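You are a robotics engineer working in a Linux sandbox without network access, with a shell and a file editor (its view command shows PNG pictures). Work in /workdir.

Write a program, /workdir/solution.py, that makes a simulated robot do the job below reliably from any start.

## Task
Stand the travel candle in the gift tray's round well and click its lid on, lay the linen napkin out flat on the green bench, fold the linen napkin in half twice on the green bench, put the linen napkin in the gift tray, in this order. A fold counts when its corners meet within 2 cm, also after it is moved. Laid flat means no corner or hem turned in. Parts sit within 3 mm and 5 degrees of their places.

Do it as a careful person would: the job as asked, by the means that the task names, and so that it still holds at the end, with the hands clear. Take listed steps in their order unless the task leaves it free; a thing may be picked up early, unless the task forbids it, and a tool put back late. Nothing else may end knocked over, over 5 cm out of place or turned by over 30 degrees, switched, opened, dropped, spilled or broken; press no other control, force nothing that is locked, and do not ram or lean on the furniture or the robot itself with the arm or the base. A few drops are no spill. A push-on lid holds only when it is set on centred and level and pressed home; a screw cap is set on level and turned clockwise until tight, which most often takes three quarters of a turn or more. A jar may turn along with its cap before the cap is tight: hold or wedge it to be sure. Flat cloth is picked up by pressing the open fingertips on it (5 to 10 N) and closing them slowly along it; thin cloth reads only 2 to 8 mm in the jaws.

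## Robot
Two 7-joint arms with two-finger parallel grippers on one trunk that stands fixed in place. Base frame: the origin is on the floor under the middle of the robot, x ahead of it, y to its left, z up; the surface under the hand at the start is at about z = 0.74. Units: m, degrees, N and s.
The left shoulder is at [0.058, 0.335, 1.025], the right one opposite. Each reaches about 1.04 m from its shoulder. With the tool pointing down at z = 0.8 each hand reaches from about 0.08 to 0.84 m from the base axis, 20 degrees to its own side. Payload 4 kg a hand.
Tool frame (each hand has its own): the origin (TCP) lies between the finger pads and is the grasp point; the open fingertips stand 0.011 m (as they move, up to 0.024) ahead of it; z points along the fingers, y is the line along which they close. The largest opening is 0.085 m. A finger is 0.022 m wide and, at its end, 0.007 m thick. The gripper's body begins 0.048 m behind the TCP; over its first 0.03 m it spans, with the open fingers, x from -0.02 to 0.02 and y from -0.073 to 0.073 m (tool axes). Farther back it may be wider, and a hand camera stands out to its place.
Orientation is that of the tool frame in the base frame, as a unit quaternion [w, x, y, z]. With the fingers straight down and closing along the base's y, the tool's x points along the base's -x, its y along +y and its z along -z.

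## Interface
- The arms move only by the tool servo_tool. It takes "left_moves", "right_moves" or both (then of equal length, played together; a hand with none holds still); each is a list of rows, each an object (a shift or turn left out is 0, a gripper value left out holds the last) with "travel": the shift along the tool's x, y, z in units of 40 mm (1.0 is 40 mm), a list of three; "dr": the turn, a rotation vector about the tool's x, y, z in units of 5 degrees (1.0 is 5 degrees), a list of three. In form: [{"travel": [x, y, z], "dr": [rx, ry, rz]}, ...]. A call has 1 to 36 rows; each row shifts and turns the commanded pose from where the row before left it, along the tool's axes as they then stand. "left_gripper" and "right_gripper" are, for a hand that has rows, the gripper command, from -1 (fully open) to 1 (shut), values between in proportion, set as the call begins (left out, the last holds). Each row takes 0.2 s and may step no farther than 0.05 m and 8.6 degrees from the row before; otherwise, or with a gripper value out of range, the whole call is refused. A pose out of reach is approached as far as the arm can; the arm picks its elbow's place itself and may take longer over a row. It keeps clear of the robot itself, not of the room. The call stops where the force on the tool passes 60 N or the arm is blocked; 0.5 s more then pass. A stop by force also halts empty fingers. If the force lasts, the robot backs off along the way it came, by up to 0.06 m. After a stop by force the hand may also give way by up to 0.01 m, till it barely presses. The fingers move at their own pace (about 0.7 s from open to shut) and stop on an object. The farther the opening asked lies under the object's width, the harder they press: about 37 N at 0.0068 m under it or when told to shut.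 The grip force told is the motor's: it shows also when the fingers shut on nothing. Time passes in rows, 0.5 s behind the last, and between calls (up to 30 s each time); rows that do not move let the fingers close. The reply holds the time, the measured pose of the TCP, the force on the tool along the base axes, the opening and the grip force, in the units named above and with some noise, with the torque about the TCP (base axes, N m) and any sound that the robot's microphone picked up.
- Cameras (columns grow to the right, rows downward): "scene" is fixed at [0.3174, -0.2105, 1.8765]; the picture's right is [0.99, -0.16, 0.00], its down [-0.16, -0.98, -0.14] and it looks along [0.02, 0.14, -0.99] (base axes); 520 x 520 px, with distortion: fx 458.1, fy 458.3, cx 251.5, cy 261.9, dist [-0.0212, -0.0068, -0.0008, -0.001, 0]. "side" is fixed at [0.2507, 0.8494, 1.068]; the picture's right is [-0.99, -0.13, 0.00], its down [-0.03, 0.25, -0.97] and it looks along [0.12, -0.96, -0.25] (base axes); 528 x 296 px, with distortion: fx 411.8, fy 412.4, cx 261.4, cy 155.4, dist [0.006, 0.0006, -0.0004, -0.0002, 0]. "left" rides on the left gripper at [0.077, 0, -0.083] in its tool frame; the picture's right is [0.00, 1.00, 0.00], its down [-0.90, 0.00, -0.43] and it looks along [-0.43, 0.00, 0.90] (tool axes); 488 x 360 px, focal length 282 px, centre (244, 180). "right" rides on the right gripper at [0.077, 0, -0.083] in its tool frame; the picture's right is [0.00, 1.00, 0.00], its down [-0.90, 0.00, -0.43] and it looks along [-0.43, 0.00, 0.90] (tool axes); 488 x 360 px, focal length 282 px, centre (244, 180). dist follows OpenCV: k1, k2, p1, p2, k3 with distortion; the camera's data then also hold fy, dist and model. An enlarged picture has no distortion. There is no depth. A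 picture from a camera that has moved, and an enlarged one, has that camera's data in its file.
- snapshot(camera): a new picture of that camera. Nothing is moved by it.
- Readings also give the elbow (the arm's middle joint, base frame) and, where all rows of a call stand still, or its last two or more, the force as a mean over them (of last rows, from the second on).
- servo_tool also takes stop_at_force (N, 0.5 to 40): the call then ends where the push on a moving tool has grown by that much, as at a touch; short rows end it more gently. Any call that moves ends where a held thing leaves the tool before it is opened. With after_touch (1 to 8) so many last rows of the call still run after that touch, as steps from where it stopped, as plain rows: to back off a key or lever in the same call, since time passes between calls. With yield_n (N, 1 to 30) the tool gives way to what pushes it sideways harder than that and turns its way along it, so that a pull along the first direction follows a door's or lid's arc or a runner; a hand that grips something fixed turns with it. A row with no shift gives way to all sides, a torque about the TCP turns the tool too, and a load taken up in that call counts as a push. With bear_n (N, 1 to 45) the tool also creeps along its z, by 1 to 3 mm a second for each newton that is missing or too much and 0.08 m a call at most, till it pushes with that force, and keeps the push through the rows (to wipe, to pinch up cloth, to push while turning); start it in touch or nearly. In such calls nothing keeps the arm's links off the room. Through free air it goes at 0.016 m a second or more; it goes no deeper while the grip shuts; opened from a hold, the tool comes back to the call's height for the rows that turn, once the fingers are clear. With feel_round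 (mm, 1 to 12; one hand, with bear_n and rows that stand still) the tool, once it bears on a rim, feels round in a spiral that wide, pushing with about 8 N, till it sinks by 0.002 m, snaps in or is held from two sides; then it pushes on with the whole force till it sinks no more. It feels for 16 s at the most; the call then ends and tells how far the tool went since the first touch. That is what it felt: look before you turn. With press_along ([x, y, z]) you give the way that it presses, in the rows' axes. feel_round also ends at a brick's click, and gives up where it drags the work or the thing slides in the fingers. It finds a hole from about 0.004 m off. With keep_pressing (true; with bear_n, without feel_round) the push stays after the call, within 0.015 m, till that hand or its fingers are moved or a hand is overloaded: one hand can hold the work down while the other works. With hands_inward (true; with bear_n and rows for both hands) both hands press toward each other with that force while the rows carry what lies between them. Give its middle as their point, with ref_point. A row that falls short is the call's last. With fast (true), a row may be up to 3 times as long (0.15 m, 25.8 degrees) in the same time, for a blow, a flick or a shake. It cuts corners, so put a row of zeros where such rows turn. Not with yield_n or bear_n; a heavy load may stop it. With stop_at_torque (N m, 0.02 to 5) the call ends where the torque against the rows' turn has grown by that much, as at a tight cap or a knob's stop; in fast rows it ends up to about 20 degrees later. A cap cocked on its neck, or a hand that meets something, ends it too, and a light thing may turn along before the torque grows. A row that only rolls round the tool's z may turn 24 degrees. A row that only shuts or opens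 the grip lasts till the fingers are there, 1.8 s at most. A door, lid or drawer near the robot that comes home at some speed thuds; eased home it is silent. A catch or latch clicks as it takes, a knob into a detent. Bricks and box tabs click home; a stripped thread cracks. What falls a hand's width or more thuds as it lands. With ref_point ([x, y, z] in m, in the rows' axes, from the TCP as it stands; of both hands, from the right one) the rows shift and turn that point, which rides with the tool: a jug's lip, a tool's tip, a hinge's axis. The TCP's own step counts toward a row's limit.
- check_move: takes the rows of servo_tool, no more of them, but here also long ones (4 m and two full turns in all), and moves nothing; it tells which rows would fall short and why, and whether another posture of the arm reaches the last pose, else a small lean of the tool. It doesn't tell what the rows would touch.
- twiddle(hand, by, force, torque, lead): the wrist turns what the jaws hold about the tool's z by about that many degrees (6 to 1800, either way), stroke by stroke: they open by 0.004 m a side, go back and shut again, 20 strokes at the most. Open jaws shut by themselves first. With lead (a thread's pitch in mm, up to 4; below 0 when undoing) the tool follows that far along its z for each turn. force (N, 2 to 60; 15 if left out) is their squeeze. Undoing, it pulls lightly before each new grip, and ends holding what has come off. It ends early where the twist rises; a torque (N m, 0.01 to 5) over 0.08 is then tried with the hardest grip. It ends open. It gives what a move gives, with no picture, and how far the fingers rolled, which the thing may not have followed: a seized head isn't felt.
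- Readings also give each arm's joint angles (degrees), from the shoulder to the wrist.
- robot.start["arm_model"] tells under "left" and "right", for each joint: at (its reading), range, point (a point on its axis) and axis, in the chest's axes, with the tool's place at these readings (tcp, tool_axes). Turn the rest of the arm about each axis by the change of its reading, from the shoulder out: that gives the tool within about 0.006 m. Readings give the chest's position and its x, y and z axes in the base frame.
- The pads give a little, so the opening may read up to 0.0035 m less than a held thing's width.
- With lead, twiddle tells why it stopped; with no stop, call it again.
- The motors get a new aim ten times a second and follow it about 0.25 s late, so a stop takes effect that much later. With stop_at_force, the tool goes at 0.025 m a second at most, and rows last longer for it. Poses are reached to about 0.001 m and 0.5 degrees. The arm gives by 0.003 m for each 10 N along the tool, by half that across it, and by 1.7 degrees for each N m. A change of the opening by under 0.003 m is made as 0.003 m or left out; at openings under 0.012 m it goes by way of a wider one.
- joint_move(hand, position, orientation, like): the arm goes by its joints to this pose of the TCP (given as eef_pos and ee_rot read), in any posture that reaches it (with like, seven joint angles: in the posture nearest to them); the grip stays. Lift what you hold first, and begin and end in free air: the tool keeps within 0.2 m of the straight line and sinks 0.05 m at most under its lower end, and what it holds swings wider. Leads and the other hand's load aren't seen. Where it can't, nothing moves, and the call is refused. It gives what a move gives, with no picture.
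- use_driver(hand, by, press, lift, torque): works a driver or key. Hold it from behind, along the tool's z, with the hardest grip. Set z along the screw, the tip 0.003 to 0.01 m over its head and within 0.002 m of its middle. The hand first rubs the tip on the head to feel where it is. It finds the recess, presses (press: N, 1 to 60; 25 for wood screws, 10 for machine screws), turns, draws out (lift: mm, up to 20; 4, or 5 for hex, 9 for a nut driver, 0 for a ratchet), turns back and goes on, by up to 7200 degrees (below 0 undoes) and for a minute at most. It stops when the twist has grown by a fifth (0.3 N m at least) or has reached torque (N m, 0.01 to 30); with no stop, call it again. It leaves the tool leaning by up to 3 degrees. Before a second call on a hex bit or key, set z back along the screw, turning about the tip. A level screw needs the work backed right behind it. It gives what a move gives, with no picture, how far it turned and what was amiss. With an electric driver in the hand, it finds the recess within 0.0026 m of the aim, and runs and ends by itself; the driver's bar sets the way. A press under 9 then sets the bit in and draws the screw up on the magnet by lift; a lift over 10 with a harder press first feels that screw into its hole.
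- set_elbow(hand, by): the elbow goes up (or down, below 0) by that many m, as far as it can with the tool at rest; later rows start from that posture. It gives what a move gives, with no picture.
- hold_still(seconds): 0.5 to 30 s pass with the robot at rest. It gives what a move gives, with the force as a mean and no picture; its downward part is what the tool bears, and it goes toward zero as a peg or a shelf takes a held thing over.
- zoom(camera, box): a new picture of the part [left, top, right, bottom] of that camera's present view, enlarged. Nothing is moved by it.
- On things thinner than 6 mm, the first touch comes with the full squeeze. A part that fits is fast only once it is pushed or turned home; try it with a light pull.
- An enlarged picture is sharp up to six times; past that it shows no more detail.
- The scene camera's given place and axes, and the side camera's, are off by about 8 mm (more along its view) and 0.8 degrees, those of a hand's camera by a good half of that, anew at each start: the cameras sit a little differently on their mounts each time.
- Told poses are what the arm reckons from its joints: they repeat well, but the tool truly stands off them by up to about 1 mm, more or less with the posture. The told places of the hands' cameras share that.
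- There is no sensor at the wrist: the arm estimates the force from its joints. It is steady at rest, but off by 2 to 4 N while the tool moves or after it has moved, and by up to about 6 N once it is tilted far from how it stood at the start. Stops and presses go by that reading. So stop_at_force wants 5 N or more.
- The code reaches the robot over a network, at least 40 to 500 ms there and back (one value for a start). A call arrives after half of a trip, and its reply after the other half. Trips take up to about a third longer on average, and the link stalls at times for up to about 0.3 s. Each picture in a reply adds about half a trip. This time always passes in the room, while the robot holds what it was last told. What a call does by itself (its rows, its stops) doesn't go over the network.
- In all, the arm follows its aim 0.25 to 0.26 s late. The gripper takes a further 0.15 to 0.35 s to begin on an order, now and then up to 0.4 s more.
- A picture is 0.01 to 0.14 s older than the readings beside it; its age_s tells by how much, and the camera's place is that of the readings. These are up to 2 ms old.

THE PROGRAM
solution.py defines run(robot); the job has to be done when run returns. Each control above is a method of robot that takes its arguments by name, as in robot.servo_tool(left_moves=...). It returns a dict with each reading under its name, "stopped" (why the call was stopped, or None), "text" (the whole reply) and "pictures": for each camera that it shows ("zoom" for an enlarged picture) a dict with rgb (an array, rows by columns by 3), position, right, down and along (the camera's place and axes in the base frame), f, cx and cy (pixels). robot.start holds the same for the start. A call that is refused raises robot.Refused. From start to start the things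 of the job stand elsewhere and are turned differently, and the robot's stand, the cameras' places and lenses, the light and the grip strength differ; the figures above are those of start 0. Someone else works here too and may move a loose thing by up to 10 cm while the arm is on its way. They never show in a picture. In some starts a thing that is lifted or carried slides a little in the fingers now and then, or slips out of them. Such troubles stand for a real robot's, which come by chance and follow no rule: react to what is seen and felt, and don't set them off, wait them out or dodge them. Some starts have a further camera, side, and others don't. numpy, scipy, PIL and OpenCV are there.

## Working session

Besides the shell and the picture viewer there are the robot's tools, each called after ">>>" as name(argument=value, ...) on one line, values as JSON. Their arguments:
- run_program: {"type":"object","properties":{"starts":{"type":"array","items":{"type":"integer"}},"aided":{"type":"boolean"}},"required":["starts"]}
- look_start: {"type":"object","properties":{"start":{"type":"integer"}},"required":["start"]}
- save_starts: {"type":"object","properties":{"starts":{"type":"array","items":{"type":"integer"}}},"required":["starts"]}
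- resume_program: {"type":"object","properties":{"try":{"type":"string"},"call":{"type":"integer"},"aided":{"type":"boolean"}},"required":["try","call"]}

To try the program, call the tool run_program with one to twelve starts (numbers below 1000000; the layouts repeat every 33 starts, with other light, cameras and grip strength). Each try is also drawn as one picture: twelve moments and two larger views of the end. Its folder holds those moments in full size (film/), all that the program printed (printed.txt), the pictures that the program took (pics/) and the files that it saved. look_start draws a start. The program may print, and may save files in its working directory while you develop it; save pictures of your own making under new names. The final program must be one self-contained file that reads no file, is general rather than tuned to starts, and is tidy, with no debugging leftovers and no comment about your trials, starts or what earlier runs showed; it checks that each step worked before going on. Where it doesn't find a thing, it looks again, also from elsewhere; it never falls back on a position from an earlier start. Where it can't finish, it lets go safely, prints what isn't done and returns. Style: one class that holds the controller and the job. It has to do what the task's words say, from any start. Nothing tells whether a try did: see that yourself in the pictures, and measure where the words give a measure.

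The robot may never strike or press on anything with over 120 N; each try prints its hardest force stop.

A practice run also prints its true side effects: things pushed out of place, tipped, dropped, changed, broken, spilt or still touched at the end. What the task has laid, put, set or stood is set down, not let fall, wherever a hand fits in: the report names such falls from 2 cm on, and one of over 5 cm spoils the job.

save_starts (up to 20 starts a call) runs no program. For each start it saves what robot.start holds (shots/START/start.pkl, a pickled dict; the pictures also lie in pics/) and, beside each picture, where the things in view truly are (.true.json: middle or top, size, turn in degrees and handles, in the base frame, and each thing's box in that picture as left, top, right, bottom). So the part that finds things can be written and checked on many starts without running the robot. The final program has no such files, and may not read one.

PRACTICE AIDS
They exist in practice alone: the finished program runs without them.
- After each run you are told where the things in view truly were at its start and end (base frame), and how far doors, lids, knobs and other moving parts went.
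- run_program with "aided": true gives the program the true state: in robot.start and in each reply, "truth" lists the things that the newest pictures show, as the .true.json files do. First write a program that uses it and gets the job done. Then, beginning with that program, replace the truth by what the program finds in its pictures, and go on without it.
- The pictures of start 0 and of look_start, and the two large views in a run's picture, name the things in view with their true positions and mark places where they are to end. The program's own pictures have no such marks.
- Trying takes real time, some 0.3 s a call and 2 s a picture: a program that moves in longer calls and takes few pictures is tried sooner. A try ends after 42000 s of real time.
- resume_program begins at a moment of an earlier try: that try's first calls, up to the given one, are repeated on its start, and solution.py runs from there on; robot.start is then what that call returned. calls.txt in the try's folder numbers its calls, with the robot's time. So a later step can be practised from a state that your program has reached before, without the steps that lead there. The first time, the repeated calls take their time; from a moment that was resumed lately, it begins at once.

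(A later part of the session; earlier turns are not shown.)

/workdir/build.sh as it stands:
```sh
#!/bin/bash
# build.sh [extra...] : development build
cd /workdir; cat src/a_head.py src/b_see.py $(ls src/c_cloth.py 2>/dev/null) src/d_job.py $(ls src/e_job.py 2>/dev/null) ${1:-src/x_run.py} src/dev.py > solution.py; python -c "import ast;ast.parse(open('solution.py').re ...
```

```bash
cd /workdir && cat src/a_head.py src/d_job.py
```

```text
"""Packs the gift tray: candle into its well, lid clicked on, napkin spread, folded twice and laid in.

Everything is found with the two hand cameras. A pose is the 6-vector (x, y, z, yaw, lean x, lean y):
at yaw 0 the fingers point down and close along the base's y, with the camera on the robot's side.
"""
import contextlib
import itertools
import math

import cv2
import numpy as np
from scipy.ndimage import gaussian_filter1d, minimum_filter1d
from scipy.optimize import least_squares
from scipy.spatial import cKDTree
from scipy.spatial.transform import Rotation

HANDS = ('left', 'right')
SIDE = {'left': 1, 'right': -1}
SHOULDER = {'left': np.array([0.058, 0.335, 1.025]), 'right': np.array([0.058, -0.335, 1.025])}
UPPER_ARM, FOREARM, WRIST_TO_TCP = 0.421, 0.314, 0.309
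WRIST_NEAREST, WRIST_FARTHEST = 0.25, 0.71
FINGERS_DOWN = np.diag([-1.0, 1.0, -1.0])
WIDEST, PINCH, BITE = 0.085, 0.046, 0.03
# Balls that cover fingers, knuckles, camera and wrist: x, y, z in the tool's axes, and the radius.
HAND_BALLS = np.array([[0, 0.025, 0, 0.02], [0, -0.025, 0, 0.02], [0, 0.047, -0.06, 0.025], [0, -0.047, -0.06, 0.025],
                       [0.08, 0.035, -0.1, 0.028], [0.08, -0.035, -0.1, 0.028], [0, 0, -0.11, 0.045],
                       [0, 0, -0.17, 0.047], [0, 0, -0.24, 0.05], [0, 0, -WRIST_TO_TCP, 0.062]])

BENCH = 0.74
MARGIN = 0.014
FREE_AIR = 0.89
CELL = 0.002
NAPKIN_SIDE = 0.338
WHOLE_HEM = 0.145
# What the outline of the napkin may lack in size and in fullness when it lies flat, folded once and folded twice.
SHORTFALL, HOLLOW = (0.006, 0.012, 0.018), (0.013, 0.016, 0.018)
TRAY_SIZE = np.array([0.294, 0.222])
TRAY_TOP, TRAY_FLOOR = 0.764, 0.745
WELL_OFFSET, COMPARTMENT_OFFSET, COMPARTMENT_SIDE = 0.111, -0.033, 0.21
# Round things. radius, far_drop, contrast: the edge that the camera follows; bias: how much too far away
# shading makes it look. width, height: the size. tips: how high over its foot the fingertips take it.
# seat: what it goes on or into. floor, rim, over: the height of its foot when it is seated, when it is
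# caught on the seat's rim, and when it is carried over the seat.
ROUND = {
    'candle': {'radius': 0.023, 'far_drop': 0.005, 'contrast': 0.4, 'bias': 0.0008, 'width': 0.049, 'height': 0.040,
               'tips': 0.0225, 'seat': 'well', 'floor': 0.748, 'rim': TRAY_TOP, 'over': 0.78},
    'lid': {'radius': 0.0257, 'far_drop': 0.0, 'contrast': 0.4, 'bias': -0.0004, 'width': 0.054, 'height': 0.012,
            'tips': 0.0015, 'seat': 'candle', 'floor': 0.778, 'rim': 0.788, 'over': 0.805},
    'well': {'radius': 0.026, 'far_drop': 0.0, 'contrast': 0.25, 'bias': -0.001},
}


# ---------------------------------------------------------------------------------- geometry

def length(v):
    return float(np.linalg.norm(v))


def unit(v):
    return np.asarray(v, float) / max(length(v), 1e-9)


def heading(v):
    return math.degrees(math.atan2(v[1], v[0]))


def wrap(angle):
    return (angle + 180) % 360 - 180


def toward(angle):
    return np.array([math.cos(math.radians(angle)), math.sin(math.radians(angle))])


def turned(v, angle):
    return length(v) * toward(heading(v) + angle)


def pose(xy, z, yaw, lean=(0.0, 0.0)):
    return np.array([xy[0], xy[1], z, yaw, lean[0], lean[1]], float)


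def shifted(p, xy=(0.0, 0.0), z=0.0):
    return p + pose(xy, z, 0)


def axes(p):
    """The tool's axes at a pose, as columns."""
    lean = Rotation.from_rotvec([p[5], -p[4], 0.0], degrees=True)
    return (lean * Rotation.from_euler('z', p[3], degrees=True)).as_matrix() @ FINGERS_DOWN


def reaching(hand, xy, z, yaw, way=None, lean=(0.0, 0.0)):
    """The pose at this place, leaning (outward, or along the way) no more than the arm needs to get there."""
    out = np.append(xy[:2], z) - SHOULDER[hand]
    steps = np.array(sorted(range(-20, 71), key=abs))[:, None]
    leans = lean + steps * (unit(out[:2]) if way is None else math.copysign(1, way @ out[:2]) * way)
    tilt = np.radians(np.linalg.norm(leans, axis=1, keepdims=True))
    fingers = np.hstack([np.radians(leans) * np.sinc(tilt / np.pi), -np.cos(tilt)])
    wrist = np.linalg.norm(out - WRIST_TO_TCP * fingers, axis=1)
    fits = (wrist > WRIST_NEAREST) & (wrist < WRIST_FARTHEST)
    return pose(xy, z, yaw, leans[fits.argmax() if fits.any() else -1])


def lifted(hand, p):
    return p if p[2] >= FREE_AIR else reaching(hand, p, FREE_AIR, p[3], lean=p[4:])


def elbow_up(hand, p):
    """Joint angles near those of the posture with the elbow up and a little out."""
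    azimuth = SIDE[hand] * heading(p[:2] - SHOULDER[hand][:2])
    return [-azimuth - 20, 35, -30, 85, 20, 65, wrap(azimuth - SIDE[hand] * p[3] + 180)]


def arm_balls(hand, p):
    """Balls that cover the hand and the forearm at a pose, with the elbow up."""
    centres = p[:3] + HAND_BALLS[:, :3] @ axes(p).T
    arm = centres[-1] - SHOULDER[hand]
    along = (length(arm) ** 2 + UPPER_ARM ** 2 - FOREARM ** 2) / (2 * length(arm))
    up = unit([0, 0, 1] - unit(arm)[2] * unit(arm)) * math.sqrt(max(UPPER_ARM ** 2 - along ** 2, 0))
    forearm = np.linspace(SHOULDER[hand] + along * unit(arm) + up, centres[-1], 4, endpoint=False)
    return np.column_stack([np.vstack([centres, forearm]), np.append(HAND_BALLS[:, 3], [0.06] * 4)])


def gap(balls, others):
    return (np.linalg.norm(balls[:, None, :3] - others[:, :3], axis=2) - balls[:, 3:] - others[:, 3]).min()


def tip_ahead(width):
    """How far the fingertips stand ahead of the TCP at an opening."""
    return float(np.interp(width, [0.0, 0.03, 0.05, 0.06, WIDEST], [0.0245, 0.0235, 0.0205, 0.0185, 0.011]))


def touching(hand, xy, yaw, height=0.0, lean=(0.0, 0.0)):
    """The pose that puts the shut fingertips at this height over a point of the bench."""
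    p = reaching(hand, xy, BENCH + height + tip_ahead(0), yaw, lean=lean)
    tips = axes(p)[:, 2] * tip_ahead(0)
    return pose(xy - tips[:2], BENCH + height - tips[2] + 0.011 * abs(axes(p)[2, 0]), yaw, p[4:])


def pinching(hand, xy, yaw, opening, lean=(0.0, 0.0)):
    """The pose from which both open fingertips, level with each other, come down round a point of the bench."""
    p = reaching(hand, xy, BENCH + tip_ahead(opening), yaw, toward(yaw), lean)
    tool = axes(p)
    tips = tool[:, 2] * (tip_ahead(opening) + 0.006) - 0.011 * np.clip(tool[2, 0] / 0.08, -1, 1) * tool[:, 0]
    return pose(xy - tips[:2], BENCH - tips[2], yaw, p[4:])


def grid(low, high, cell, z):
    x, y = np.meshgrid(np.arange(low[0], high[0], cell), np.arange(low[1], high[1], cell), indexing='ij')
    return np.stack([x, y, np.full_like(x, z)], -1)


def grid_around(middle, span, cell, z):
    return grid(np.asarray(middle[:2]) - span, np.asarray(middle[:2]) + span + cell / 2, cell, z)


# ---------------------------------------------------------------------- controller and job

class GiftPacker:
    """Moves the two arms and does the job step by step; a step that can't be done raises RuntimeError."""

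    def __init__(self, robot):
        self.robot, self.now = robot, robot.start
        self.mat = dict.fromkeys(HANDS)
        self.mount = dict.fromkeys(HANDS, np.zeros(6))
        self.front = self.well = self.tray = self.tray_axis = self.napkin = None
        self.laid, self.weights, self.held = 0, (2, 5), []
        self.clicked = False

    # ------------------------------------------------------------------------------ moving

    def at(self, hand):
        """The hand's measured pose."""
        position, (w, x, y, z) = self.now[hand + '_eef_pos'], self.now[hand + '_ee_rot']
        tool = Rotation.from_quat([x, y, z, w]).as_matrix()
        lean = unit(tool[:2, 2]) * math.degrees(math.atan2(length(tool[:2, 2]), -tool[2, 2]))
        yaw = -heading((axes(pose(position, 0, 0, lean)).T @ tool)[:2, 0])
        wound = heading(position - SHOULDER[hand]) + SIDE[hand] * (180 - self.now[hand + '_joint angles'][6])
        return pose(position, position[2], wound + wrap(yaw - wound), lean)

    def width(self, hand):
        return self.now[hand + '_width']

    def is_at(self, hand, p):
        miss = self.at(hand) - p
        return length(miss[:3]) < 0.004 and abs(wrap(miss[3])) + length(miss[4:]) < 4

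    def move(self, paths, step=0.048, turn=8.3, width=None, rows=1, **options):
        """Takes the hands together through their waypoints, and tells what stopped them, if anything."""
        ways = [np.vstack([self.at(hand), path]) for hand, path in paths.items()]
        ways = np.array([np.pad(w, ((0, max(map(len, ways)) - len(w)), (0, 0)), 'edge') for w in ways])
        legs = np.diff(ways, axis=1)
        need = np.maximum(np.linalg.norm(legs[..., :3], axis=2) / step,
                          (np.abs(legs[..., 3]) + np.linalg.norm(legs[..., 4:], axis=2)) / turn).max(0)
        knots = np.append(0, np.cumsum(need + 1e-6))
        count, moves = max(rows, math.ceil(knots[-1] - 1e-3)), {}
        for hand, way in zip(paths, ways):
            way = np.column_stack([np.interp(np.linspace(0, knots[-1], count + 1), knots, c) for c in way.T])
            moves[hand] = [{'travel': (axes(a).T @ (b - a)[:3] / 0.04).tolist(),
                            'dr': (Rotation.from_matrix(axes(a).T @ axes(b)).as_rotvec(degrees=True) / 5).tolist()}
                           for a, b in zip(way, way[1:])]
            if width is not None:
                options[hand + '_gripper'] = float(np.clip(1 - 2 * width / WIDEST, -1, 1))
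        for k in range(0, count, 36):
            self.now = self.robot.servo_tool(**{h + '_moves': m[k:k + 36] for h, m in moves.items()}, **options)
            self.clicked |= 'snap' in self.now['text'] or 'click' in self.now['text']
            if self.now['stopped']:
                return self.now['stopped']
        return None

    def hold(self, hands, rows=1, **options):
        return self.move({hand: self.at(hand) for hand in hands}, rows=rows, **options)

    def try_go(self, targets, width=None):
        """Takes empty hands to their poses, a long way through free air; tells whether they got there."""
        far = [h for h, p in targets.items() if length((p - self.at(h))[:2]) > 0.07 or abs((p - self.at(h))[3]) > 30]
        low = [h for h in far if self.at(h)[2] < FREE_AIR - 0.01]
        if low:
            self.move({hand: lifted(hand, self.at(hand)) for hand in low})
        for hand in far:
            p = lifted(hand, targets[hand])
            x, y, z, w = Rotation.from_matrix(axes(p)).as_quat()
            with contextlib.suppress(self.robot.Refused):
                self.now = self.robot.joint_move(hand=hand, position=p[:3].tolist(), orientation=[w, x, y, z],
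                                                 like=elbow_up(hand, p))
        if not all(self.is_at(h, p) and (width is None or abs(self.width(h) - width) < 0.003) for h, p in targets.items()):
            self.move({h: [lifted(h, p) if h in far else p, p] for h, p in targets.items()}, width=width)
        return all(self.is_at(hand, p) for hand, p in targets.items())

    def go(self, targets, width=None):
        if not (self.try_go(targets, width) or self.try_go(targets, width)):
            raise RuntimeError(f'the {" or ".join(targets)} hand does not get where it should')

    # ----------------------------------------------------------------------------- looking

    def look(self, hand):
        picture = self.robot.snapshot(camera=hand)['pictures'][hand]
        view = remount(make_view(picture, hand, self.mat[hand]), self.mount[hand])
        self.mat[hand] = view['mat']
        return view

    def calibrate(self):
        """Finds the bench's front edge and how the cameras sit on the hands, from views of the mat."""
        self.go({hand: pose((0.36, SIDE[hand] * 0.22), 1.1, SIDE[hand] * 10) for hand in reversed(HANDS)}, WIDEST)
        views = [self.look(hand) for hand in HANDS]
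        x = min(find_front(views) + 0.2, 0.58)
        for yaw, z in ((190, 0.92), (100, 0.92), (10, 0.9), (10, 1.0)):
            self.go({hand: pose((x, SIDE[hand] * 0.23), z, SIDE[hand] * yaw) for hand in HANDS}, WIDEST)
            views += [self.look(hand) for hand in HANDS]
        self.mount = mount_errors(views)
        self.front = find_front([remount(view, self.mount[view['hand']]) for view in views])

    def survey(self, finder):
        """Looks over the bench from one place after another till finder, given a view, finds something."""
        for ahead, aside, z in ((0.05, 0.25, 1.1), (0.0, 0.4, 1.05), (0.15, 0.15, 1.05), (0.2, 0.35, 1.0)):
            self.go({h: reaching(h, (max(self.front + ahead, 0.3), SIDE[h] * min(aside, 0.3 + 0.1 * SIDE[h])), z, SIDE[h] * 15)
                     for h in HANDS}, WIDEST)
            for hand in HANDS:
                found = finder(self.look(hand))
                if found is not None:
                    return found
        return None

    def inspect(self, hand, kind, guess, yaw):
        """Looks closely at a round thing from just above, and gives the middle of its top or None."""
        target = reaching(hand, guess[:2] + 0.05 * toward(yaw), max(guess[2] + 0.07, 0.845), yaw)
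        self.go({hand: target}, 0.076)
        return spot_round(self.look(hand), kind, guess, 0.014)

    def locate_tray(self):
        """Finds the tray's well and compartment."""
        middle = self.tray
        for z in (1.1, 1.12, 1.15, 1.08):
            if middle is None:
                middle = self.survey(lambda view: find_tray(view)[0] if view['hand'] == 'right' else None)
            if middle is None:
                break
            self.go({'right': reaching('right', middle + [0, 0.015], z, -90)})
            view = self.look('right')
            middle, axis = find_tray(view)
            if axis is None:
                continue
            if self.tray_axis is None:
                self.tray_axis = max(axis, -axis, key=lambda way: fit_round(
                    view, 'well', np.append(middle + WELL_OFFSET * way, TRAY_TOP), 0.012)[1])
            self.tray_axis = axis * np.sign(self.tray_axis @ axis)
            self.tray, self.well = middle, middle + WELL_OFFSET * self.tray_axis
            return
        raise RuntimeError('the gift tray is not found')

    # ---------------------------------------------------------------------- candle and lid

    def room_map(self, view):
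        """Points of the bench and how far each lies from the nearest thing on it that the view shows."""
        points = grid((self.front, -0.7), (self.front + 0.6, 0.75), 2 * CELL, BENCH + 0.01)
        return points[..., :2], depth(~shrink(bench_map([view], points)[1], 1)) * 2 * CELL

    def roomy_yaw(self, hand, top, view):
        """The yaw at which the open fingers have most room beside a part."""
        points, room = self.room_map(view)

        def cost(turn):
            fingers = [top[:2] + reach * toward(SIDE[hand] * turn + 90) for reach in (-0.06, 0.06)]
            free = min(0.02, *(room.flat[np.linalg.norm(points - f, axis=2).argmin()] for f in fingers))
            uneven = abs(axes(reaching(hand, top, BENCH + 0.025, SIDE[hand] * turn))[2, 1])
            return turn / 8000 + uneven / 2 - free

        return SIDE[hand] * min(range(20, 171, 15), key=cost)

    def relay_spot(self, view):
        """A bare place near the bench's front that both hands reach."""
        points, room = self.room_map(view)
        far = np.max([np.linalg.norm(points - SHOULDER[hand][:2], axis=2) for hand in HANDS], 0)
        inside = np.minimum(points[..., 0] - self.front, points[..., 1] - self.well[1] - TRAY_SIZE[1] / 2)
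        score = np.minimum(np.minimum(room, inside), 0.09) - 0.1 * far - (far > 0.65)
        return points.reshape(-1, 2)[score.argmax()]

    def route(self, start, end, view):
        """Points of a short way over the bench from start to end that keeps off what lies between."""
        points, room = self.room_map(view)
        room[np.linalg.norm(points - start, axis=2) < 0.05] = 1
        room[points[..., 1] < self.well[1] + TRAY_SIZE[1]] = 1

        def cost(way):
            cells = np.clip((way - points[0, 0]) / (2 * CELL), 0, np.array(room.shape) - 1).astype(int)
            crowded = np.clip(0.05 - room[tuple(cells.T)], 0, None)
            return np.linalg.norm(np.diff(way, axis=0), axis=1) @ (1 + 200 * crowded[1:])

        low, high = np.minimum(start, end), np.maximum(start, end) + 0.02
        vias = [(start + end) / 2, *grid((self.front + 0.03, low[1]), high, 0.02, 0)[..., :2].reshape(-1, 2)]
        return min((np.vstack([np.linspace(start, via, 25), np.linspace(via, end, 25)]) for via in vias), key=cost)

    def holds(self, hand, kind):
        return abs(self.width(hand) - ROUND[kind]['width']) < 0.004 and self.now[hand + '_grasp_force'] > 5

    def let_go(self, hand):
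        for _ in range(2):
            if self.width(hand) < 0.07:
                self.hold([hand], width=0.076)
        self.move({hand: lifted(hand, self.at(hand))})

    def pick(self, hand, kind, guess, yaw):
        """Grips the candle or lid by its sides, and gives the middle of its top in the tool's axes, or None."""
        shape = ROUND[kind]
        top = self.inspect(hand, kind, guess, yaw)
        if top is None:
            return None
        grip = reaching(hand, top, top[2] - shape['height'] + shape['tips'] + tip_ahead(shape['width']), yaw)
        self.move({hand: shifted(grip, z=top[2] + 0.035 - grip[2])})
        self.move({hand: grip}, 0.005, stop_at_force=12)
        between = spot_round(self.look(hand), kind, top, 0.008)
        if self.is_at(hand, grip) and between is not None and length(between - top) < 0.005:
            self.hold([hand], width=shape['width'] - 0.008)
            if self.holds(hand, kind):
                return axes(grip).T @ (top - self.at(hand)[:3]) * [1, 0, 1]
        self.let_go(hand)
        return None

    def carry(self, hand, kind, held, way, yaw):
        """Carries the held part low along the way, and higher near the well; tells whether it got there."""
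        here, lift = self.at(hand), held[2] + ROUND[kind]['height']
        feet = np.interp(np.linalg.norm(way - self.well, axis=1), [0.08, 0.14], [ROUND[kind]['over'], TRAY_TOP + 0.008])
        path = [pose(xy, foot + lift, turn, turned(here[4:], turn - here[3]))
                for xy, foot, turn in zip(way, feet, np.interp(range(len(way)), [10, 40], [here[3], yaw]))]
        self.move({hand: path}, 0.035)
        return self.holds(hand, kind) and self.is_at(hand, path[-1])

    def set_down(self, hand, kind, held, xy, floor, rim):
        """Lowers the held part onto the floor at xy; where it lands on a rim instead, feels round for the way in."""
        p, tool = self.at(hand), axes(self.at(hand))
        seen = fit_round(self.look(hand), kind, p[:3] + tool @ held, 0.012, [tool[:, 2], np.zeros(3)])[0]
        slid = (seen - p[:3]) @ tool[:, 2] - held[2]
        foot = tool @ (held + [0, 0, slid if 0.0045 < abs(slid) < 0.011 else 0]) - [0, 0, ROUND[kind]['height']]
        down = pose(xy - foot[:2], floor - foot[2], p[3], p[4:])
        misses = grid_around((0, 0), 0.006, 0.0003, 0)[..., :2]
        belief = np.exp(-(misses ** 2).sum(-1) / (2 * 0.0015 ** 2))
        for _ in range(12):
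            aim = shifted(down, misses.reshape(-1, 2)[blur(belief, 3).argmax()])
            over = shifted(aim, z=rim - floor + 0.006)
            self.move({hand: [pose(self.at(hand), max(over[2], self.at(hand)[2]), p[3], p[4:]),
                              pose(over, max(over[2], self.at(hand)[2]), p[3], p[4:]), over]}, 0.02, rows=2)
            self.move({hand: shifted(aim, z=-0.008)}, 0.002, stop_at_force=6)
            if not self.holds(hand, kind):
                return False
            if rim == floor or self.at(hand)[2] - down[2] < (rim - floor) / 2:
                return True
            belief[np.linalg.norm(misses - (self.at(hand) - down)[:2], axis=-1) < 0.0012] *= 0.1
        return False

    def transfer(self, hand, kind, top, view, to_well):
        """Takes the candle or lid from where it is to the well, or to a place where the right hand gets it."""
        shape, yaw = ROUND[kind], SIDE[hand] * 70
        held = self.pick(hand, kind, top, self.roomy_yaw(hand, top, view))
        if held is None:
            return False
        if to_well and self.carry(hand, kind, held, self.route(top[:2], self.well + 0.06 * toward(yaw), view), yaw):
            self.move({hand: shifted(self.at(hand), z=max(0.0, 0.835 - self.at(hand)[2]))})
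            seat = spot_round(self.look(hand), shape['seat'], np.append(self.well, shape['rim']), 0.012)
            if seat is not None:
                self.well = seat[:2]
                if self.set_down(hand, kind, held, self.well, shape['floor'], shape['rim']):
                    self.let_go(hand)
                    return True
        if self.holds(hand, kind):
            spot = self.relay_spot(view)
            self.carry(hand, kind, held, self.route(self.at(hand)[:2], spot, view), yaw)
            if self.holds(hand, kind):
                self.set_down(hand, kind, held, self.at(hand)[:2], BENCH, BENCH)
        self.let_go(hand)
        return False

    def bring(self, kind):
        """Finds the candle or lid and sets it in its place at the well, by way of the left hand if need be."""
        def finder(view):
            top = find_round(view, kind)
            return None if top is None else (top, view)

        for _ in range(8):
            found = self.survey(finder)
            if found is None:
                break
            top, view = found
            if length((top - SHOULDER['right'])[:2]) > 0.66:
                self.transfer('left', kind, top, view, False)
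                continue
            self.go({'left': pose((0.3, 0.5), 1.05, 40)})
            if not self.transfer('right', kind, top, view, True):
                self.locate_tray()
                continue
            top = self.inspect('right', kind, np.append(self.well, ROUND[kind]['floor'] + ROUND[kind]['height']), -70)
            note(kind, 'at', top, 'well', self.well)
            if top is not None and length(top[:2] - self.well) < 0.005:
                self.well = top[:2] if kind == 'candle' else self.well
                return
            if top is not None:
                self.transfer('right', kind, top, view, False)
        raise RuntimeError(f'the {kind} does not get to its place')

    def stand_candle(self):
        self.bring('candle')

    def close_candle(self):
        self.clicked = False
        self.bring('lid')
        seated = pose(self.well, ROUND['lid']['floor'] + ROUND['lid']['height'] + tip_ahead(0), -70)
        self.go({'right': shifted(seated, z=0.025)}, 0)
        self.hold(['right'], width=0)
        for deeper in (0.0, 0.0015, 0.003):
            self.move({'right': shifted(seated, z=-0.005)}, 0.003, stop_at_force=8)
            self.hold(['right'], 8, bear_n=45)
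            if deeper and not self.clicked:
                self.move({'right': shifted(self.at('right'), z=-deeper)}, rows=3)
            home = self.clicked or deeper == 0.003 and self.at('right')[2] < seated[2]
            self.move({'right': shifted(seated, z=0.03)})
            if home:
                return
        raise RuntimeError('the lid does not click on')
```

```bash
cd /workdir && cat src/c_cloth.py src/dev.py src/x_cloth8.py sm.sh h9.py
```

```text
# ---------------------------------------------------------------------- finding the napkin

def cross(a, b):
    return a[..., 0] * b[..., 1] - a[..., 1] * b[..., 0]


def trace(mask, points):
    """A mask's outline, counterclockwise, with a point every millimetre."""
    cells = max(cv2.findContours(mask.astype(np.uint8), cv2.RETR_EXTERNAL, cv2.CHAIN_APPROX_NONE)[0], key=len)[:, 0]
    line = gaussian_filter1d(points[cells[:, 1], cells[:, 0], :2], 1.2, axis=0, mode='wrap')
    line = line if cross(line, np.roll(line, -1, 0)).sum() > 0 else line[::-1]
    line = np.vstack([line, line[0]])
    run = np.append(0, np.cumsum(np.linalg.norm(np.diff(line, axis=0), axis=1)))
    return np.column_stack([np.interp(np.arange(0, run[-1], 0.001), run, c) for c in line.T])


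def find_napkin(views, points, free):
    """The napkin on the free points: its outline, where that is red, and whether all of it shows; or None."""
    bare, covered = bench_map(views, points)
    cell, covered = points[1, 0, 0] - points[0, 0, 0], covered & free
    linen = np.any([sample(v, v['clear'] & (v['warm'] > 0.2) & (np.abs(v['blue'] - 0.02) < 0.08), points) > 0.5
                    for v in views], 0)
    red = np.any([sample(v, v['clear'] & (v['warm'] > 0.55), points) > 0.5 for v in views], 0)
    parts = [b for b in blobs(shrink(covered, 4)) if (b & linen).sum() > max(0.4 * b.sum(), 0.004 / cell ** 2)
             and (b & red).sum() > 0.004 * b.sum()]
    if not parts:
        return None
    mask = grow(parts[0], 9) & grow(shrink(covered, 2), 3) & covered
    outline = trace(mask, points)
    return {'outline': outline, 'red': cKDTree(points[red & mask][:, :2]).query(outline)[0] < 0.006,
            'whole': bare[grow(mask, 3) & ~mask].mean() > 0.97}


def find_newcomer(before, after, points):
    """The outline of what has come into the tray between two views of it, or None."""
    change = np.abs(sample(after, after['warm'], points) - sample(before, before['warm'], points)) > 0.05
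    parts = blobs(shrink(grow(change & (sample(after, after['clear'], points) > 0.99), 2), 10))
    return trace(grow(parts[0], 12) & shrink(grow(change, 3), 3), points) if parts else None


def inner_angles(outline, reach):
    back, ahead = np.roll(outline, reach, 0) - outline, np.roll(outline, -reach, 0) - outline
    return np.degrees(np.arctan2(cross(ahead, back), (ahead * back).sum(1))) % 360


def vertex(outline, k, reach=30):
    """The outline at its point k: the place, the way inward, and how much it looks like a corner of the napkin."""
    sides = [np.take(outline, k + way * np.arange(6, reach + 6), 0, mode='wrap') for way in (1, -1)]
    middles, ways = [s.mean(0) for s in sides], [unit(s[-10:].mean(0) - s[:10].mean(0)) for s in sides]
    tip = middles[0] + ways[0] * cross(middles[1] - middles[0], ways[1]) / max(cross(*ways), 0.2)
    bent = max(np.abs(cross(s - m, w)).max() for s, m, w in zip(sides, middles, ways))
    blunt = np.linalg.norm(outline - tip, axis=1).min()
    angle = heading([ways[0] @ ways[1], cross(*ways)]) % 360
    return {'index': k, 'at': tip if blunt < 0.006 else outline[k], 'inward': toward(heading(ways[0]) + angle / 2),
            'angle': angle,
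            'square': 1 / (1 + ((angle - 90) / (15 if angle > 90 else 30)) ** 2 + ((blunt + 2 * bent) / 0.007) ** 2)}


def vertices(outline):
    angles = inner_angles(outline, 30)
    return [vertex(outline, k) for k in np.flatnonzero((angles < 150) & (angles == minimum_filter1d(angles, 30, mode='wrap')))]


def ranked_pairs(napkin, trailing, weights):
    """Pairs of points that likely lie on one hem, at best at its corners: (score, first, next), the best first.

    trailing tells for each point of the outline how far it lies behind the edge that was last held: what hung
    lowest is a true corner or hem, while the held edge may be a mere fold. weights tell how much that counts
    for the point that trails less and for the one that trails more.
    """
    outline = napkin['outline']
    jutting, notches = vertices(outline), np.clip(inner_angles(outline, 20) - 190, 0, None)
    plain = [dict(vertex(outline, k), square=0.0) for k in range(0, len(outline), 25)]
    pairs = []
    for a, b in itertools.chain(itertools.permutations(jutting, 2), itertools.product(jutting, plain),
                                itertools.product(plain, jutting)):
        between = (a['index'] + np.arange((b['index'] - a['index']) % len(outline))) % len(outline)
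        span, way, run = length(b['at'] - a['at']), unit(b['at'] - a['at']), len(between) / 1000
        if span < 0.17 or run > 0.45:
            continue
        straight = 1 / (1 + (np.abs(cross(outline[between] - a['at'], way)).max() / 0.02) ** 2)
        fitting = 1 / (1 + ((span - np.clip(span, 0.3, 0.34)) / 0.015) ** 2)
        limit = min(0.21 + 0.2 * straight, NAPKIN_SIDE + 0.013)
        behind = np.sort(np.clip(trailing[[a['index'], b['index']]], 0, 0.25))
        score = (1.4 * max(a['square'], b['square']) + 0.7 * min(a['square'], b['square']) + straight * (0.3 + fitting)
                 + 3 * min(run, limit) - 6 * max(run - limit, 0) - notches[between].sum() / 2500
                 + 0.8 * napkin['red'][between].mean() + behind @ weights)
        pairs.append((score, a, b))
    return sorted(pairs, key=lambda pair: -pair[0])


def inside(outline, points):
    """How far each point lies inside the outline."""
    distance, k = cKDTree(outline).query(points)
    along = np.roll(outline, -3, 0) - np.roll(outline, 3, 0)
    return distance * np.sign(cross(along[k], points - outline[k]))


def pinch_spot(outline, point, closing, opening):
    """The place nearest to a point at which both fingertips stand on the cloth, and how far off that is."""
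    spots = grid_around(point, 0.06, CELL, 0)[..., :2].reshape(-1, 2)
    margin = np.minimum(*(inside(outline, spots + s * (opening / 2 + 0.0035) * closing) for s in (1, -1)))
    off = np.linalg.norm(spots - point, axis=1) + 5 * np.clip(0.007 - margin, 0, None)
    return spots[off.argmin()], off.min()


def frame(outline):
    """The corners of the smallest rectangle round the outline, counterclockwise from the near left one."""
    box = cv2.boxPoints(cv2.minAreaRect((outline * 1000).astype(np.float32))).astype(float) / 1000
    return np.array(sorted(box, key=lambda c: (heading(c - box.mean(0)) - 90) % 360))


def sides(box):
    """The rectangle's short and long side."""
    return np.sort(np.linalg.norm(box[:2] - box[1:3], axis=1))


def hollow(outline):
    """How far the outline stays behind the rectangle round it, at the worst place."""
    box = frame(outline)
    rim = np.linspace(box, np.roll(box, -1, 0), 40).reshape(-1, 1, 2)
    return np.linalg.norm(rim - outline, axis=2).min(1).max()


def flaws(outline):
    """Where the outline stays behind the whole napkin's square: (point of the square, point of the outline)."""
    box = frame(outline)
    for k in (1, 3):
        lack = NAPKIN_SIDE - length(box[k] - box[0])
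        if lack > 0.02:
            way = unit(box[k] - box[0])
            box = box + lack * np.outer(np.sign((box - box.mean(0)) @ way), way)
    rim = np.linspace(box, np.roll(box, -1, 0), 40).reshape(-1, 2)
    lacks, nearest = cKDTree(outline).query(rim)
    found = []
    while lacks.max() > 0.0085 and len(found) < 8:
        k = lacks.argmax()
        found.append((rim[k], outline[nearest[k]]))
        lacks[np.linalg.norm(rim - rim[k], axis=1) < 0.06] = 0
    return found


def area(outline):
    return cross(outline, np.roll(outline, -1, 0)).sum() / 2


def is_folded(outline, folds):
    """Whether the outline is that of the napkin neatly folded so many times; 0 for the napkin laid flat."""
    off = sides(frame(outline)) - NAPKIN_SIDE / np.array([[1, 1], [2, 1], [2, 2]][folds])
    return off.min() > -SHORTFALL[folds] and off.max() < 0.009 and hollow(outline) < HOLLOW[folds]




# ---------------------------------------------------------------- development wrapper
import pickle as _pickle, time as _time, traceback as _tb, builtins as _bi


class _Logged:
    def __init__(self, robot):
        self._r, self.start, self.Refused, self.n = robot, robot.start, robot.Refused, 0
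        self.log = open('log.txt', 'w', buffering=1)
        self.dump = open('calls.pkl', 'wb')
        self.truth = robot.start.get('truth')
        self._save('start', {}, robot.start)

    def _save(self, name, kw, r):
        r = dict(r)
        r['pictures'] = {c: dict(p, rgb=cv2.imencode('.png', p['rgb'])[1]) for c, p in r.get('pictures', {}).items()}
        _pickle.dump((name, kw, r), self.dump); self.dump.flush()

    def __getattr__(self, name):
        def call(**kw):
            t = _time.time()
            r = getattr(self._r, name)(**kw)
            self.n += 1
            self._save(name, kw, r)
            if r.get('truth') and r.get('pictures'): self.truth = r['truth']
            args = {k: (len(v) if k.endswith('moves') else np.round(v, 3).tolist() if not isinstance(v, (str, bool)) else v) for k, v in kw.items()}
            s = f'#{self.n} {name} {args} real {_time.time() - t:.0f}'
            if 'time_s' in r:
                s += f" t={r['time_s']}"
                for h in ('left', 'right'):
                    if h + '_moves' in kw or kw.get('hand') == h:
                        s += f" | {h[0]} {r[h + '_eef_pos']} F{r[h + '_wrist_force']} w{r[h + '_width']} g{r[h + '_grasp_force']}"
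                extra = [l for l in r['text'].split('\n') if not l.startswith(('time_s', 'left_', 'right_', 'chest', 'left joints', 'right joints'))]
                if extra: s += ' || ' + ' / '.join(extra)
            elif name == 'check_move':
                s += ' ' + r['text']
            elif r.get('truth'):
                for o in r['truth']:
                    if o['name'] == 'linen napkin': s += f" nap {o['own_corners']} open {o['lies_open']} top {o['top_z']}"
                    elif o['name'].startswith('travel') and getattr(self, 'parts', True): s += f" {o['name'][-3:]} {o['centre']} tilt {o['tilt']}"
            self.log.write(s + '\n')
            return r
        return call

    def thing(self, name):
        for o in self.truth or []:
            if o['name'] == name: return o


_LOG = []


def note(*a):
    s = ' '.join(str(np.round(x, 4).tolist()) if isinstance(x, (np.ndarray, np.floating, float)) else str(x) for x in a)
    if _LOG: _LOG[0].write('    ' + s + '\n')
    else: _bi.print('    ' + s)


_run = run


def run(robot):
    r = _Logged(robot)
    _LOG[:] = [r.log]
    try:
        _run(r)
    except Exception:
        note(_tb.format_exc())
        print(_tb.format_exc()[-400:])


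PATIENCE = 950
A, B = ((0.013, 9), (0.006, 12), 8), ((0.013, 9), (0.006, 12), 6)
PLAN = {0.4956: A, 0.473: B, 0.4199: A, 0.4597: B, 0.4844: B, 0.4807: A, 0.451: A, 0.4625: A, 0.4665: B, 0.5365: B,
        0.4522: A, 0.4722: B, 0.4353: A, 0.5181: B}


def run(robot):
    job = GiftPacker(robot)
    job.double = PLAN.get(robot.start['left_eef_pos'][0], A)
    job.repeat = True
    job.calibrate()
    note('mount', job.mount, 'front', job.front)
    job.locate_tray()
    job.stand_candle()
    job.close_candle()
    robot.parts = False
    note('VARIANT', job.double[2], job.front, 'tray', job.tray, job.tray_axis)
    job.pack_napkin()
#!/bin/bash
# sm.sh runs... : stage summary
for r in "$@"; do echo "== $r"; sed -n '/VARIANT/,$p' /workdir/runs/$r/log.txt | awk '/^#/{n=$1} /^    (VARIANT|IRON|FLIP|LOOSE|TRY|EMPTY|STATE|half|CHOICE|LOST|FLAT|FOLD|DONE|MISS|TRAY|FIX|DRAW|PROBE|MOVED|W |Runtime)/{sub(/^ +/,""); printf "%s%s ", ($1=="STATE"||$1=="TRAY")?"\n " n " ":"", substr($0,1,130)}' | sed -e 's/\(0\.[0-9][0-9][0-9][0-9]\)[0-9]*/\1/g; s/STATE //g; s/array//g; s/CHOICE [^ ]* [^ ]*/C/g; s/ 0\./ ./g; s/  */ /g; s/ tray [^;]*//; s/np.True_/T/; s/np.False_/F/; s/, /,/g; s/ \[\]//; s/FOLDS 0//'; echo; done
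s=open('/workdir/h.py').read()
a=s.index("for x,V in")
exec(s[:a])
Fake.thing=lambda s,n:None; Fake.zoom=lambda s,**k:None
V=int(sys.argv[3]); st=dict(st,left_eef_pos=[.44,.2,1.0],right_eef_pos=[.45,-.2,1.0])
E=max(FRONT+.206,.54); YY=max(Y,.02)
seq=[outl('013_start5',7),outl('013_start5',7),outl('013_start5',7),rect((X,Y),.336,.336)]+[rect((E-.07,YY),.168,.336,2),rect((E-.07,YY),.17,.19,0)]*8
try: G['_run'](Fake(st))
except IndexError: print('end')
```

```bash
cd /workdir && ./build.sh src/x_cloth9.py && python h9.py 0.304 -0.4 1 2>&1 | tail -30
```

```text
{'left': 1, 'right': 1} [  0.532   0.022   0.764 182.003  -8.994  -0.315] [   0.399    0.018    0.764 -177.997   11.993    0.419] gap 0.027
{'left': 8, 'right': 8, 'bear_n': 18} [  0.532   0.022   0.764 182.003  -8.994  -0.315] [   0.399    0.018    0.764 -177.997   11.993    0.419] gap 0.027
{'left': 2, 'right': 2, 'bear_n': 18, 'leftG': 0.22, 'rightG': 0.22} [  0.532   0.022   0.764 182.003  -8.994  -0.315] [   0.399    0.018    0.764 -177.997   11.993    0.419] gap 0.027
{'left': 2, 'right': 2, 'bear_n': 18, 'leftG': 1.0, 'rightG': 1.0} [  0.532   0.022   0.764 182.003  -8.994  -0.315] [   0.399    0.018    0.764 -177.997   11.993    0.419] gap 0.027
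{'left': 1, 'right': 1} [  0.532   0.022   0.764 182.003  -8.994  -0.315] [   0.399    0.018    0.764 -177.997   11.993    0.419] gap 0.027
{'left': 3, 'right': 3} [  0.53    0.022   0.804 182.003  -8.994  -0.315] [   0.401    0.018    0.804 -177.997   11.993    0.419] gap 0.023
    TRY W66 [(4.0, 0), (4.0, 0)] [0, 0, 0, 0] [0, 0, 0, 0] x [0, 0, 0, 0] [0, 1, 2, 3]
{'left': 2, 'right': 2} [  0.532   0.022   0.784 182.003  -8.994  -0.315] [   0.399    0.018    0.784 -177.997   11.993    0.419] gap 0.027
{'left': 1, 'right': 1, 'leftG': -0.55, 'rightG': -0.55} [  0.532   0.022   0.784 182.003  -8.994  -0.315] [   0.399    0.018    0.784 -177.997   11.993    0.419] gap 0.027
{'left': 3, 'right': 3} [  0.532   0.022   0.89  182.003  -8.994  -0.315] [   0.399    0.018    0.89  -177.997   11.993    0.419] gap 0.026
{'left': 2, 'right': 2, 'leftG': 0.08, 'rightG': 0.08} [  0.545   0.082   0.819 270.     -3.5    -6.   ] [   0.545   -0.042    0.819 -270.      -3.5      6.   ] gap 0.057
{'left': 2, 'right': 2} [  0.545   0.082   0.781 270.     -3.5    -6.   ] [   0.545   -0.042    0.781 -270.      -3.5      6.   ] gap 0.057
{'left': 2, 'right': 2} [  0.545   0.082   0.771 270.     -3.5    -6.   ] [   0.545   -0.042    0.771 -270.      -3.5      6.   ] gap 0.057
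{'left': 7, 'right': 7, 'bear_n': 8} [  0.545   0.082   0.771 270.     -3.5    -6.   ] [   0.545   -0.042    0.771 -270.      -3.5      6.   ] gap 0.057
{'left': 2, 'right': 2, 'bear_n': 8, 'leftG': 0.27, 'rightG': 0.27} [  0.541   0.082   0.771 270.     -3.5    -6.   ] [   0.541   -0.042    0.771 -270.      -3.5      6.   ] gap 0.057
{'left': 2, 'right': 2, 'bear_n': 8, 'leftG': 0.44, 'rightG': 0.44} [  0.538   0.082   0.771 270.     -3.5    -6.   ] [   0.538   -0.042    0.771 -270.      -3.5      6.   ] gap 0.057
{'left': 2, 'right': 2, 'bear_n': 8, 'leftG': 0.6, 'rightG': 0.6} [  0.534   0.082   0.771 270.     -3.5    -6.   ] [   0.534   -0.042    0.771 -270.      -3.5      6.   ] gap 0.057
{'left': 2, 'right': 2, 'bear_n': 8, 'leftG': 1.0, 'rightG': 1.0} [  0.53    0.082   0.771 270.     -3.5    -6.   ] [   0.53    -0.042    0.771 -270.      -3.5      6.   ] gap 0.057
{'left': 1, 'right': 1} [  0.53    0.082   0.771 270.     -3.5    -6.   ] [   0.53    -0.042    0.771 -270.      -3.5      6.   ] gap 0.057
    W scoop 0.004 0.004
{'left': 4, 'right': 4} [  0.53    0.082   0.86  270.     -3.5    -6.   ] [   0.53    -0.042    0.86  -270.      -3.5      6.   ] gap 0.057
{'left': 6, 'right': 6} [  0.448   0.135   0.964 270.      0.      0.   ] [   0.448   -0.095    0.964 -270.      -0.      -0.   ] gap 0.106
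{'left': 12, 'right': 12, 'stop_at_force': 5} [  0.448   0.15    0.965 270.      0.      0.   ] [   0.448   -0.11     0.965 -270.      -0.      -0.   ] gap 0.135
{'left': 8, 'right': 8} [  0.236   0.147   0.949 270.    -14.737  -0.   ] [   0.236   -0.107    0.949 -270.     -14.737   -0.   ] gap 0.129
{'left': 17, 'right': 17} [  0.53    0.147   0.77  270.      0.      0.   ] [   0.53    -0.107    0.77  -270.       0.       0.   ] gap 0.129
{'left': 4, 'right': 4, 'bear_n': 5} [  0.53    0.147   0.77  270.      0.      0.   ] [   0.53    -0.107    0.77  -270.       0.       0.   ] gap 0.129
{'left': 2, 'right': 2, 'bear_n': 5, 'leftG': 0.62, 'rightG': 0.62} [  0.536   0.147   0.77  270.      0.      0.   ] [   0.536   -0.107    0.77  -270.       0.       0.   ] gap 0.129
{'left': 2, 'right': 2, 'bear_n': 5, 'leftG': 0.29, 'rightG': 0.29} [  0.543   0.147   0.77  270.      0.      0.   ] [   0.543   -0.107    0.77  -270.       0.       0.   ] gap 0.129
{'left': 3, 'right': 3} [  0.543   0.147   0.89  270.      0.      0.   ] [   0.543   -0.107    0.89  -270.       0.       0.   ] gap 0.129
end
```

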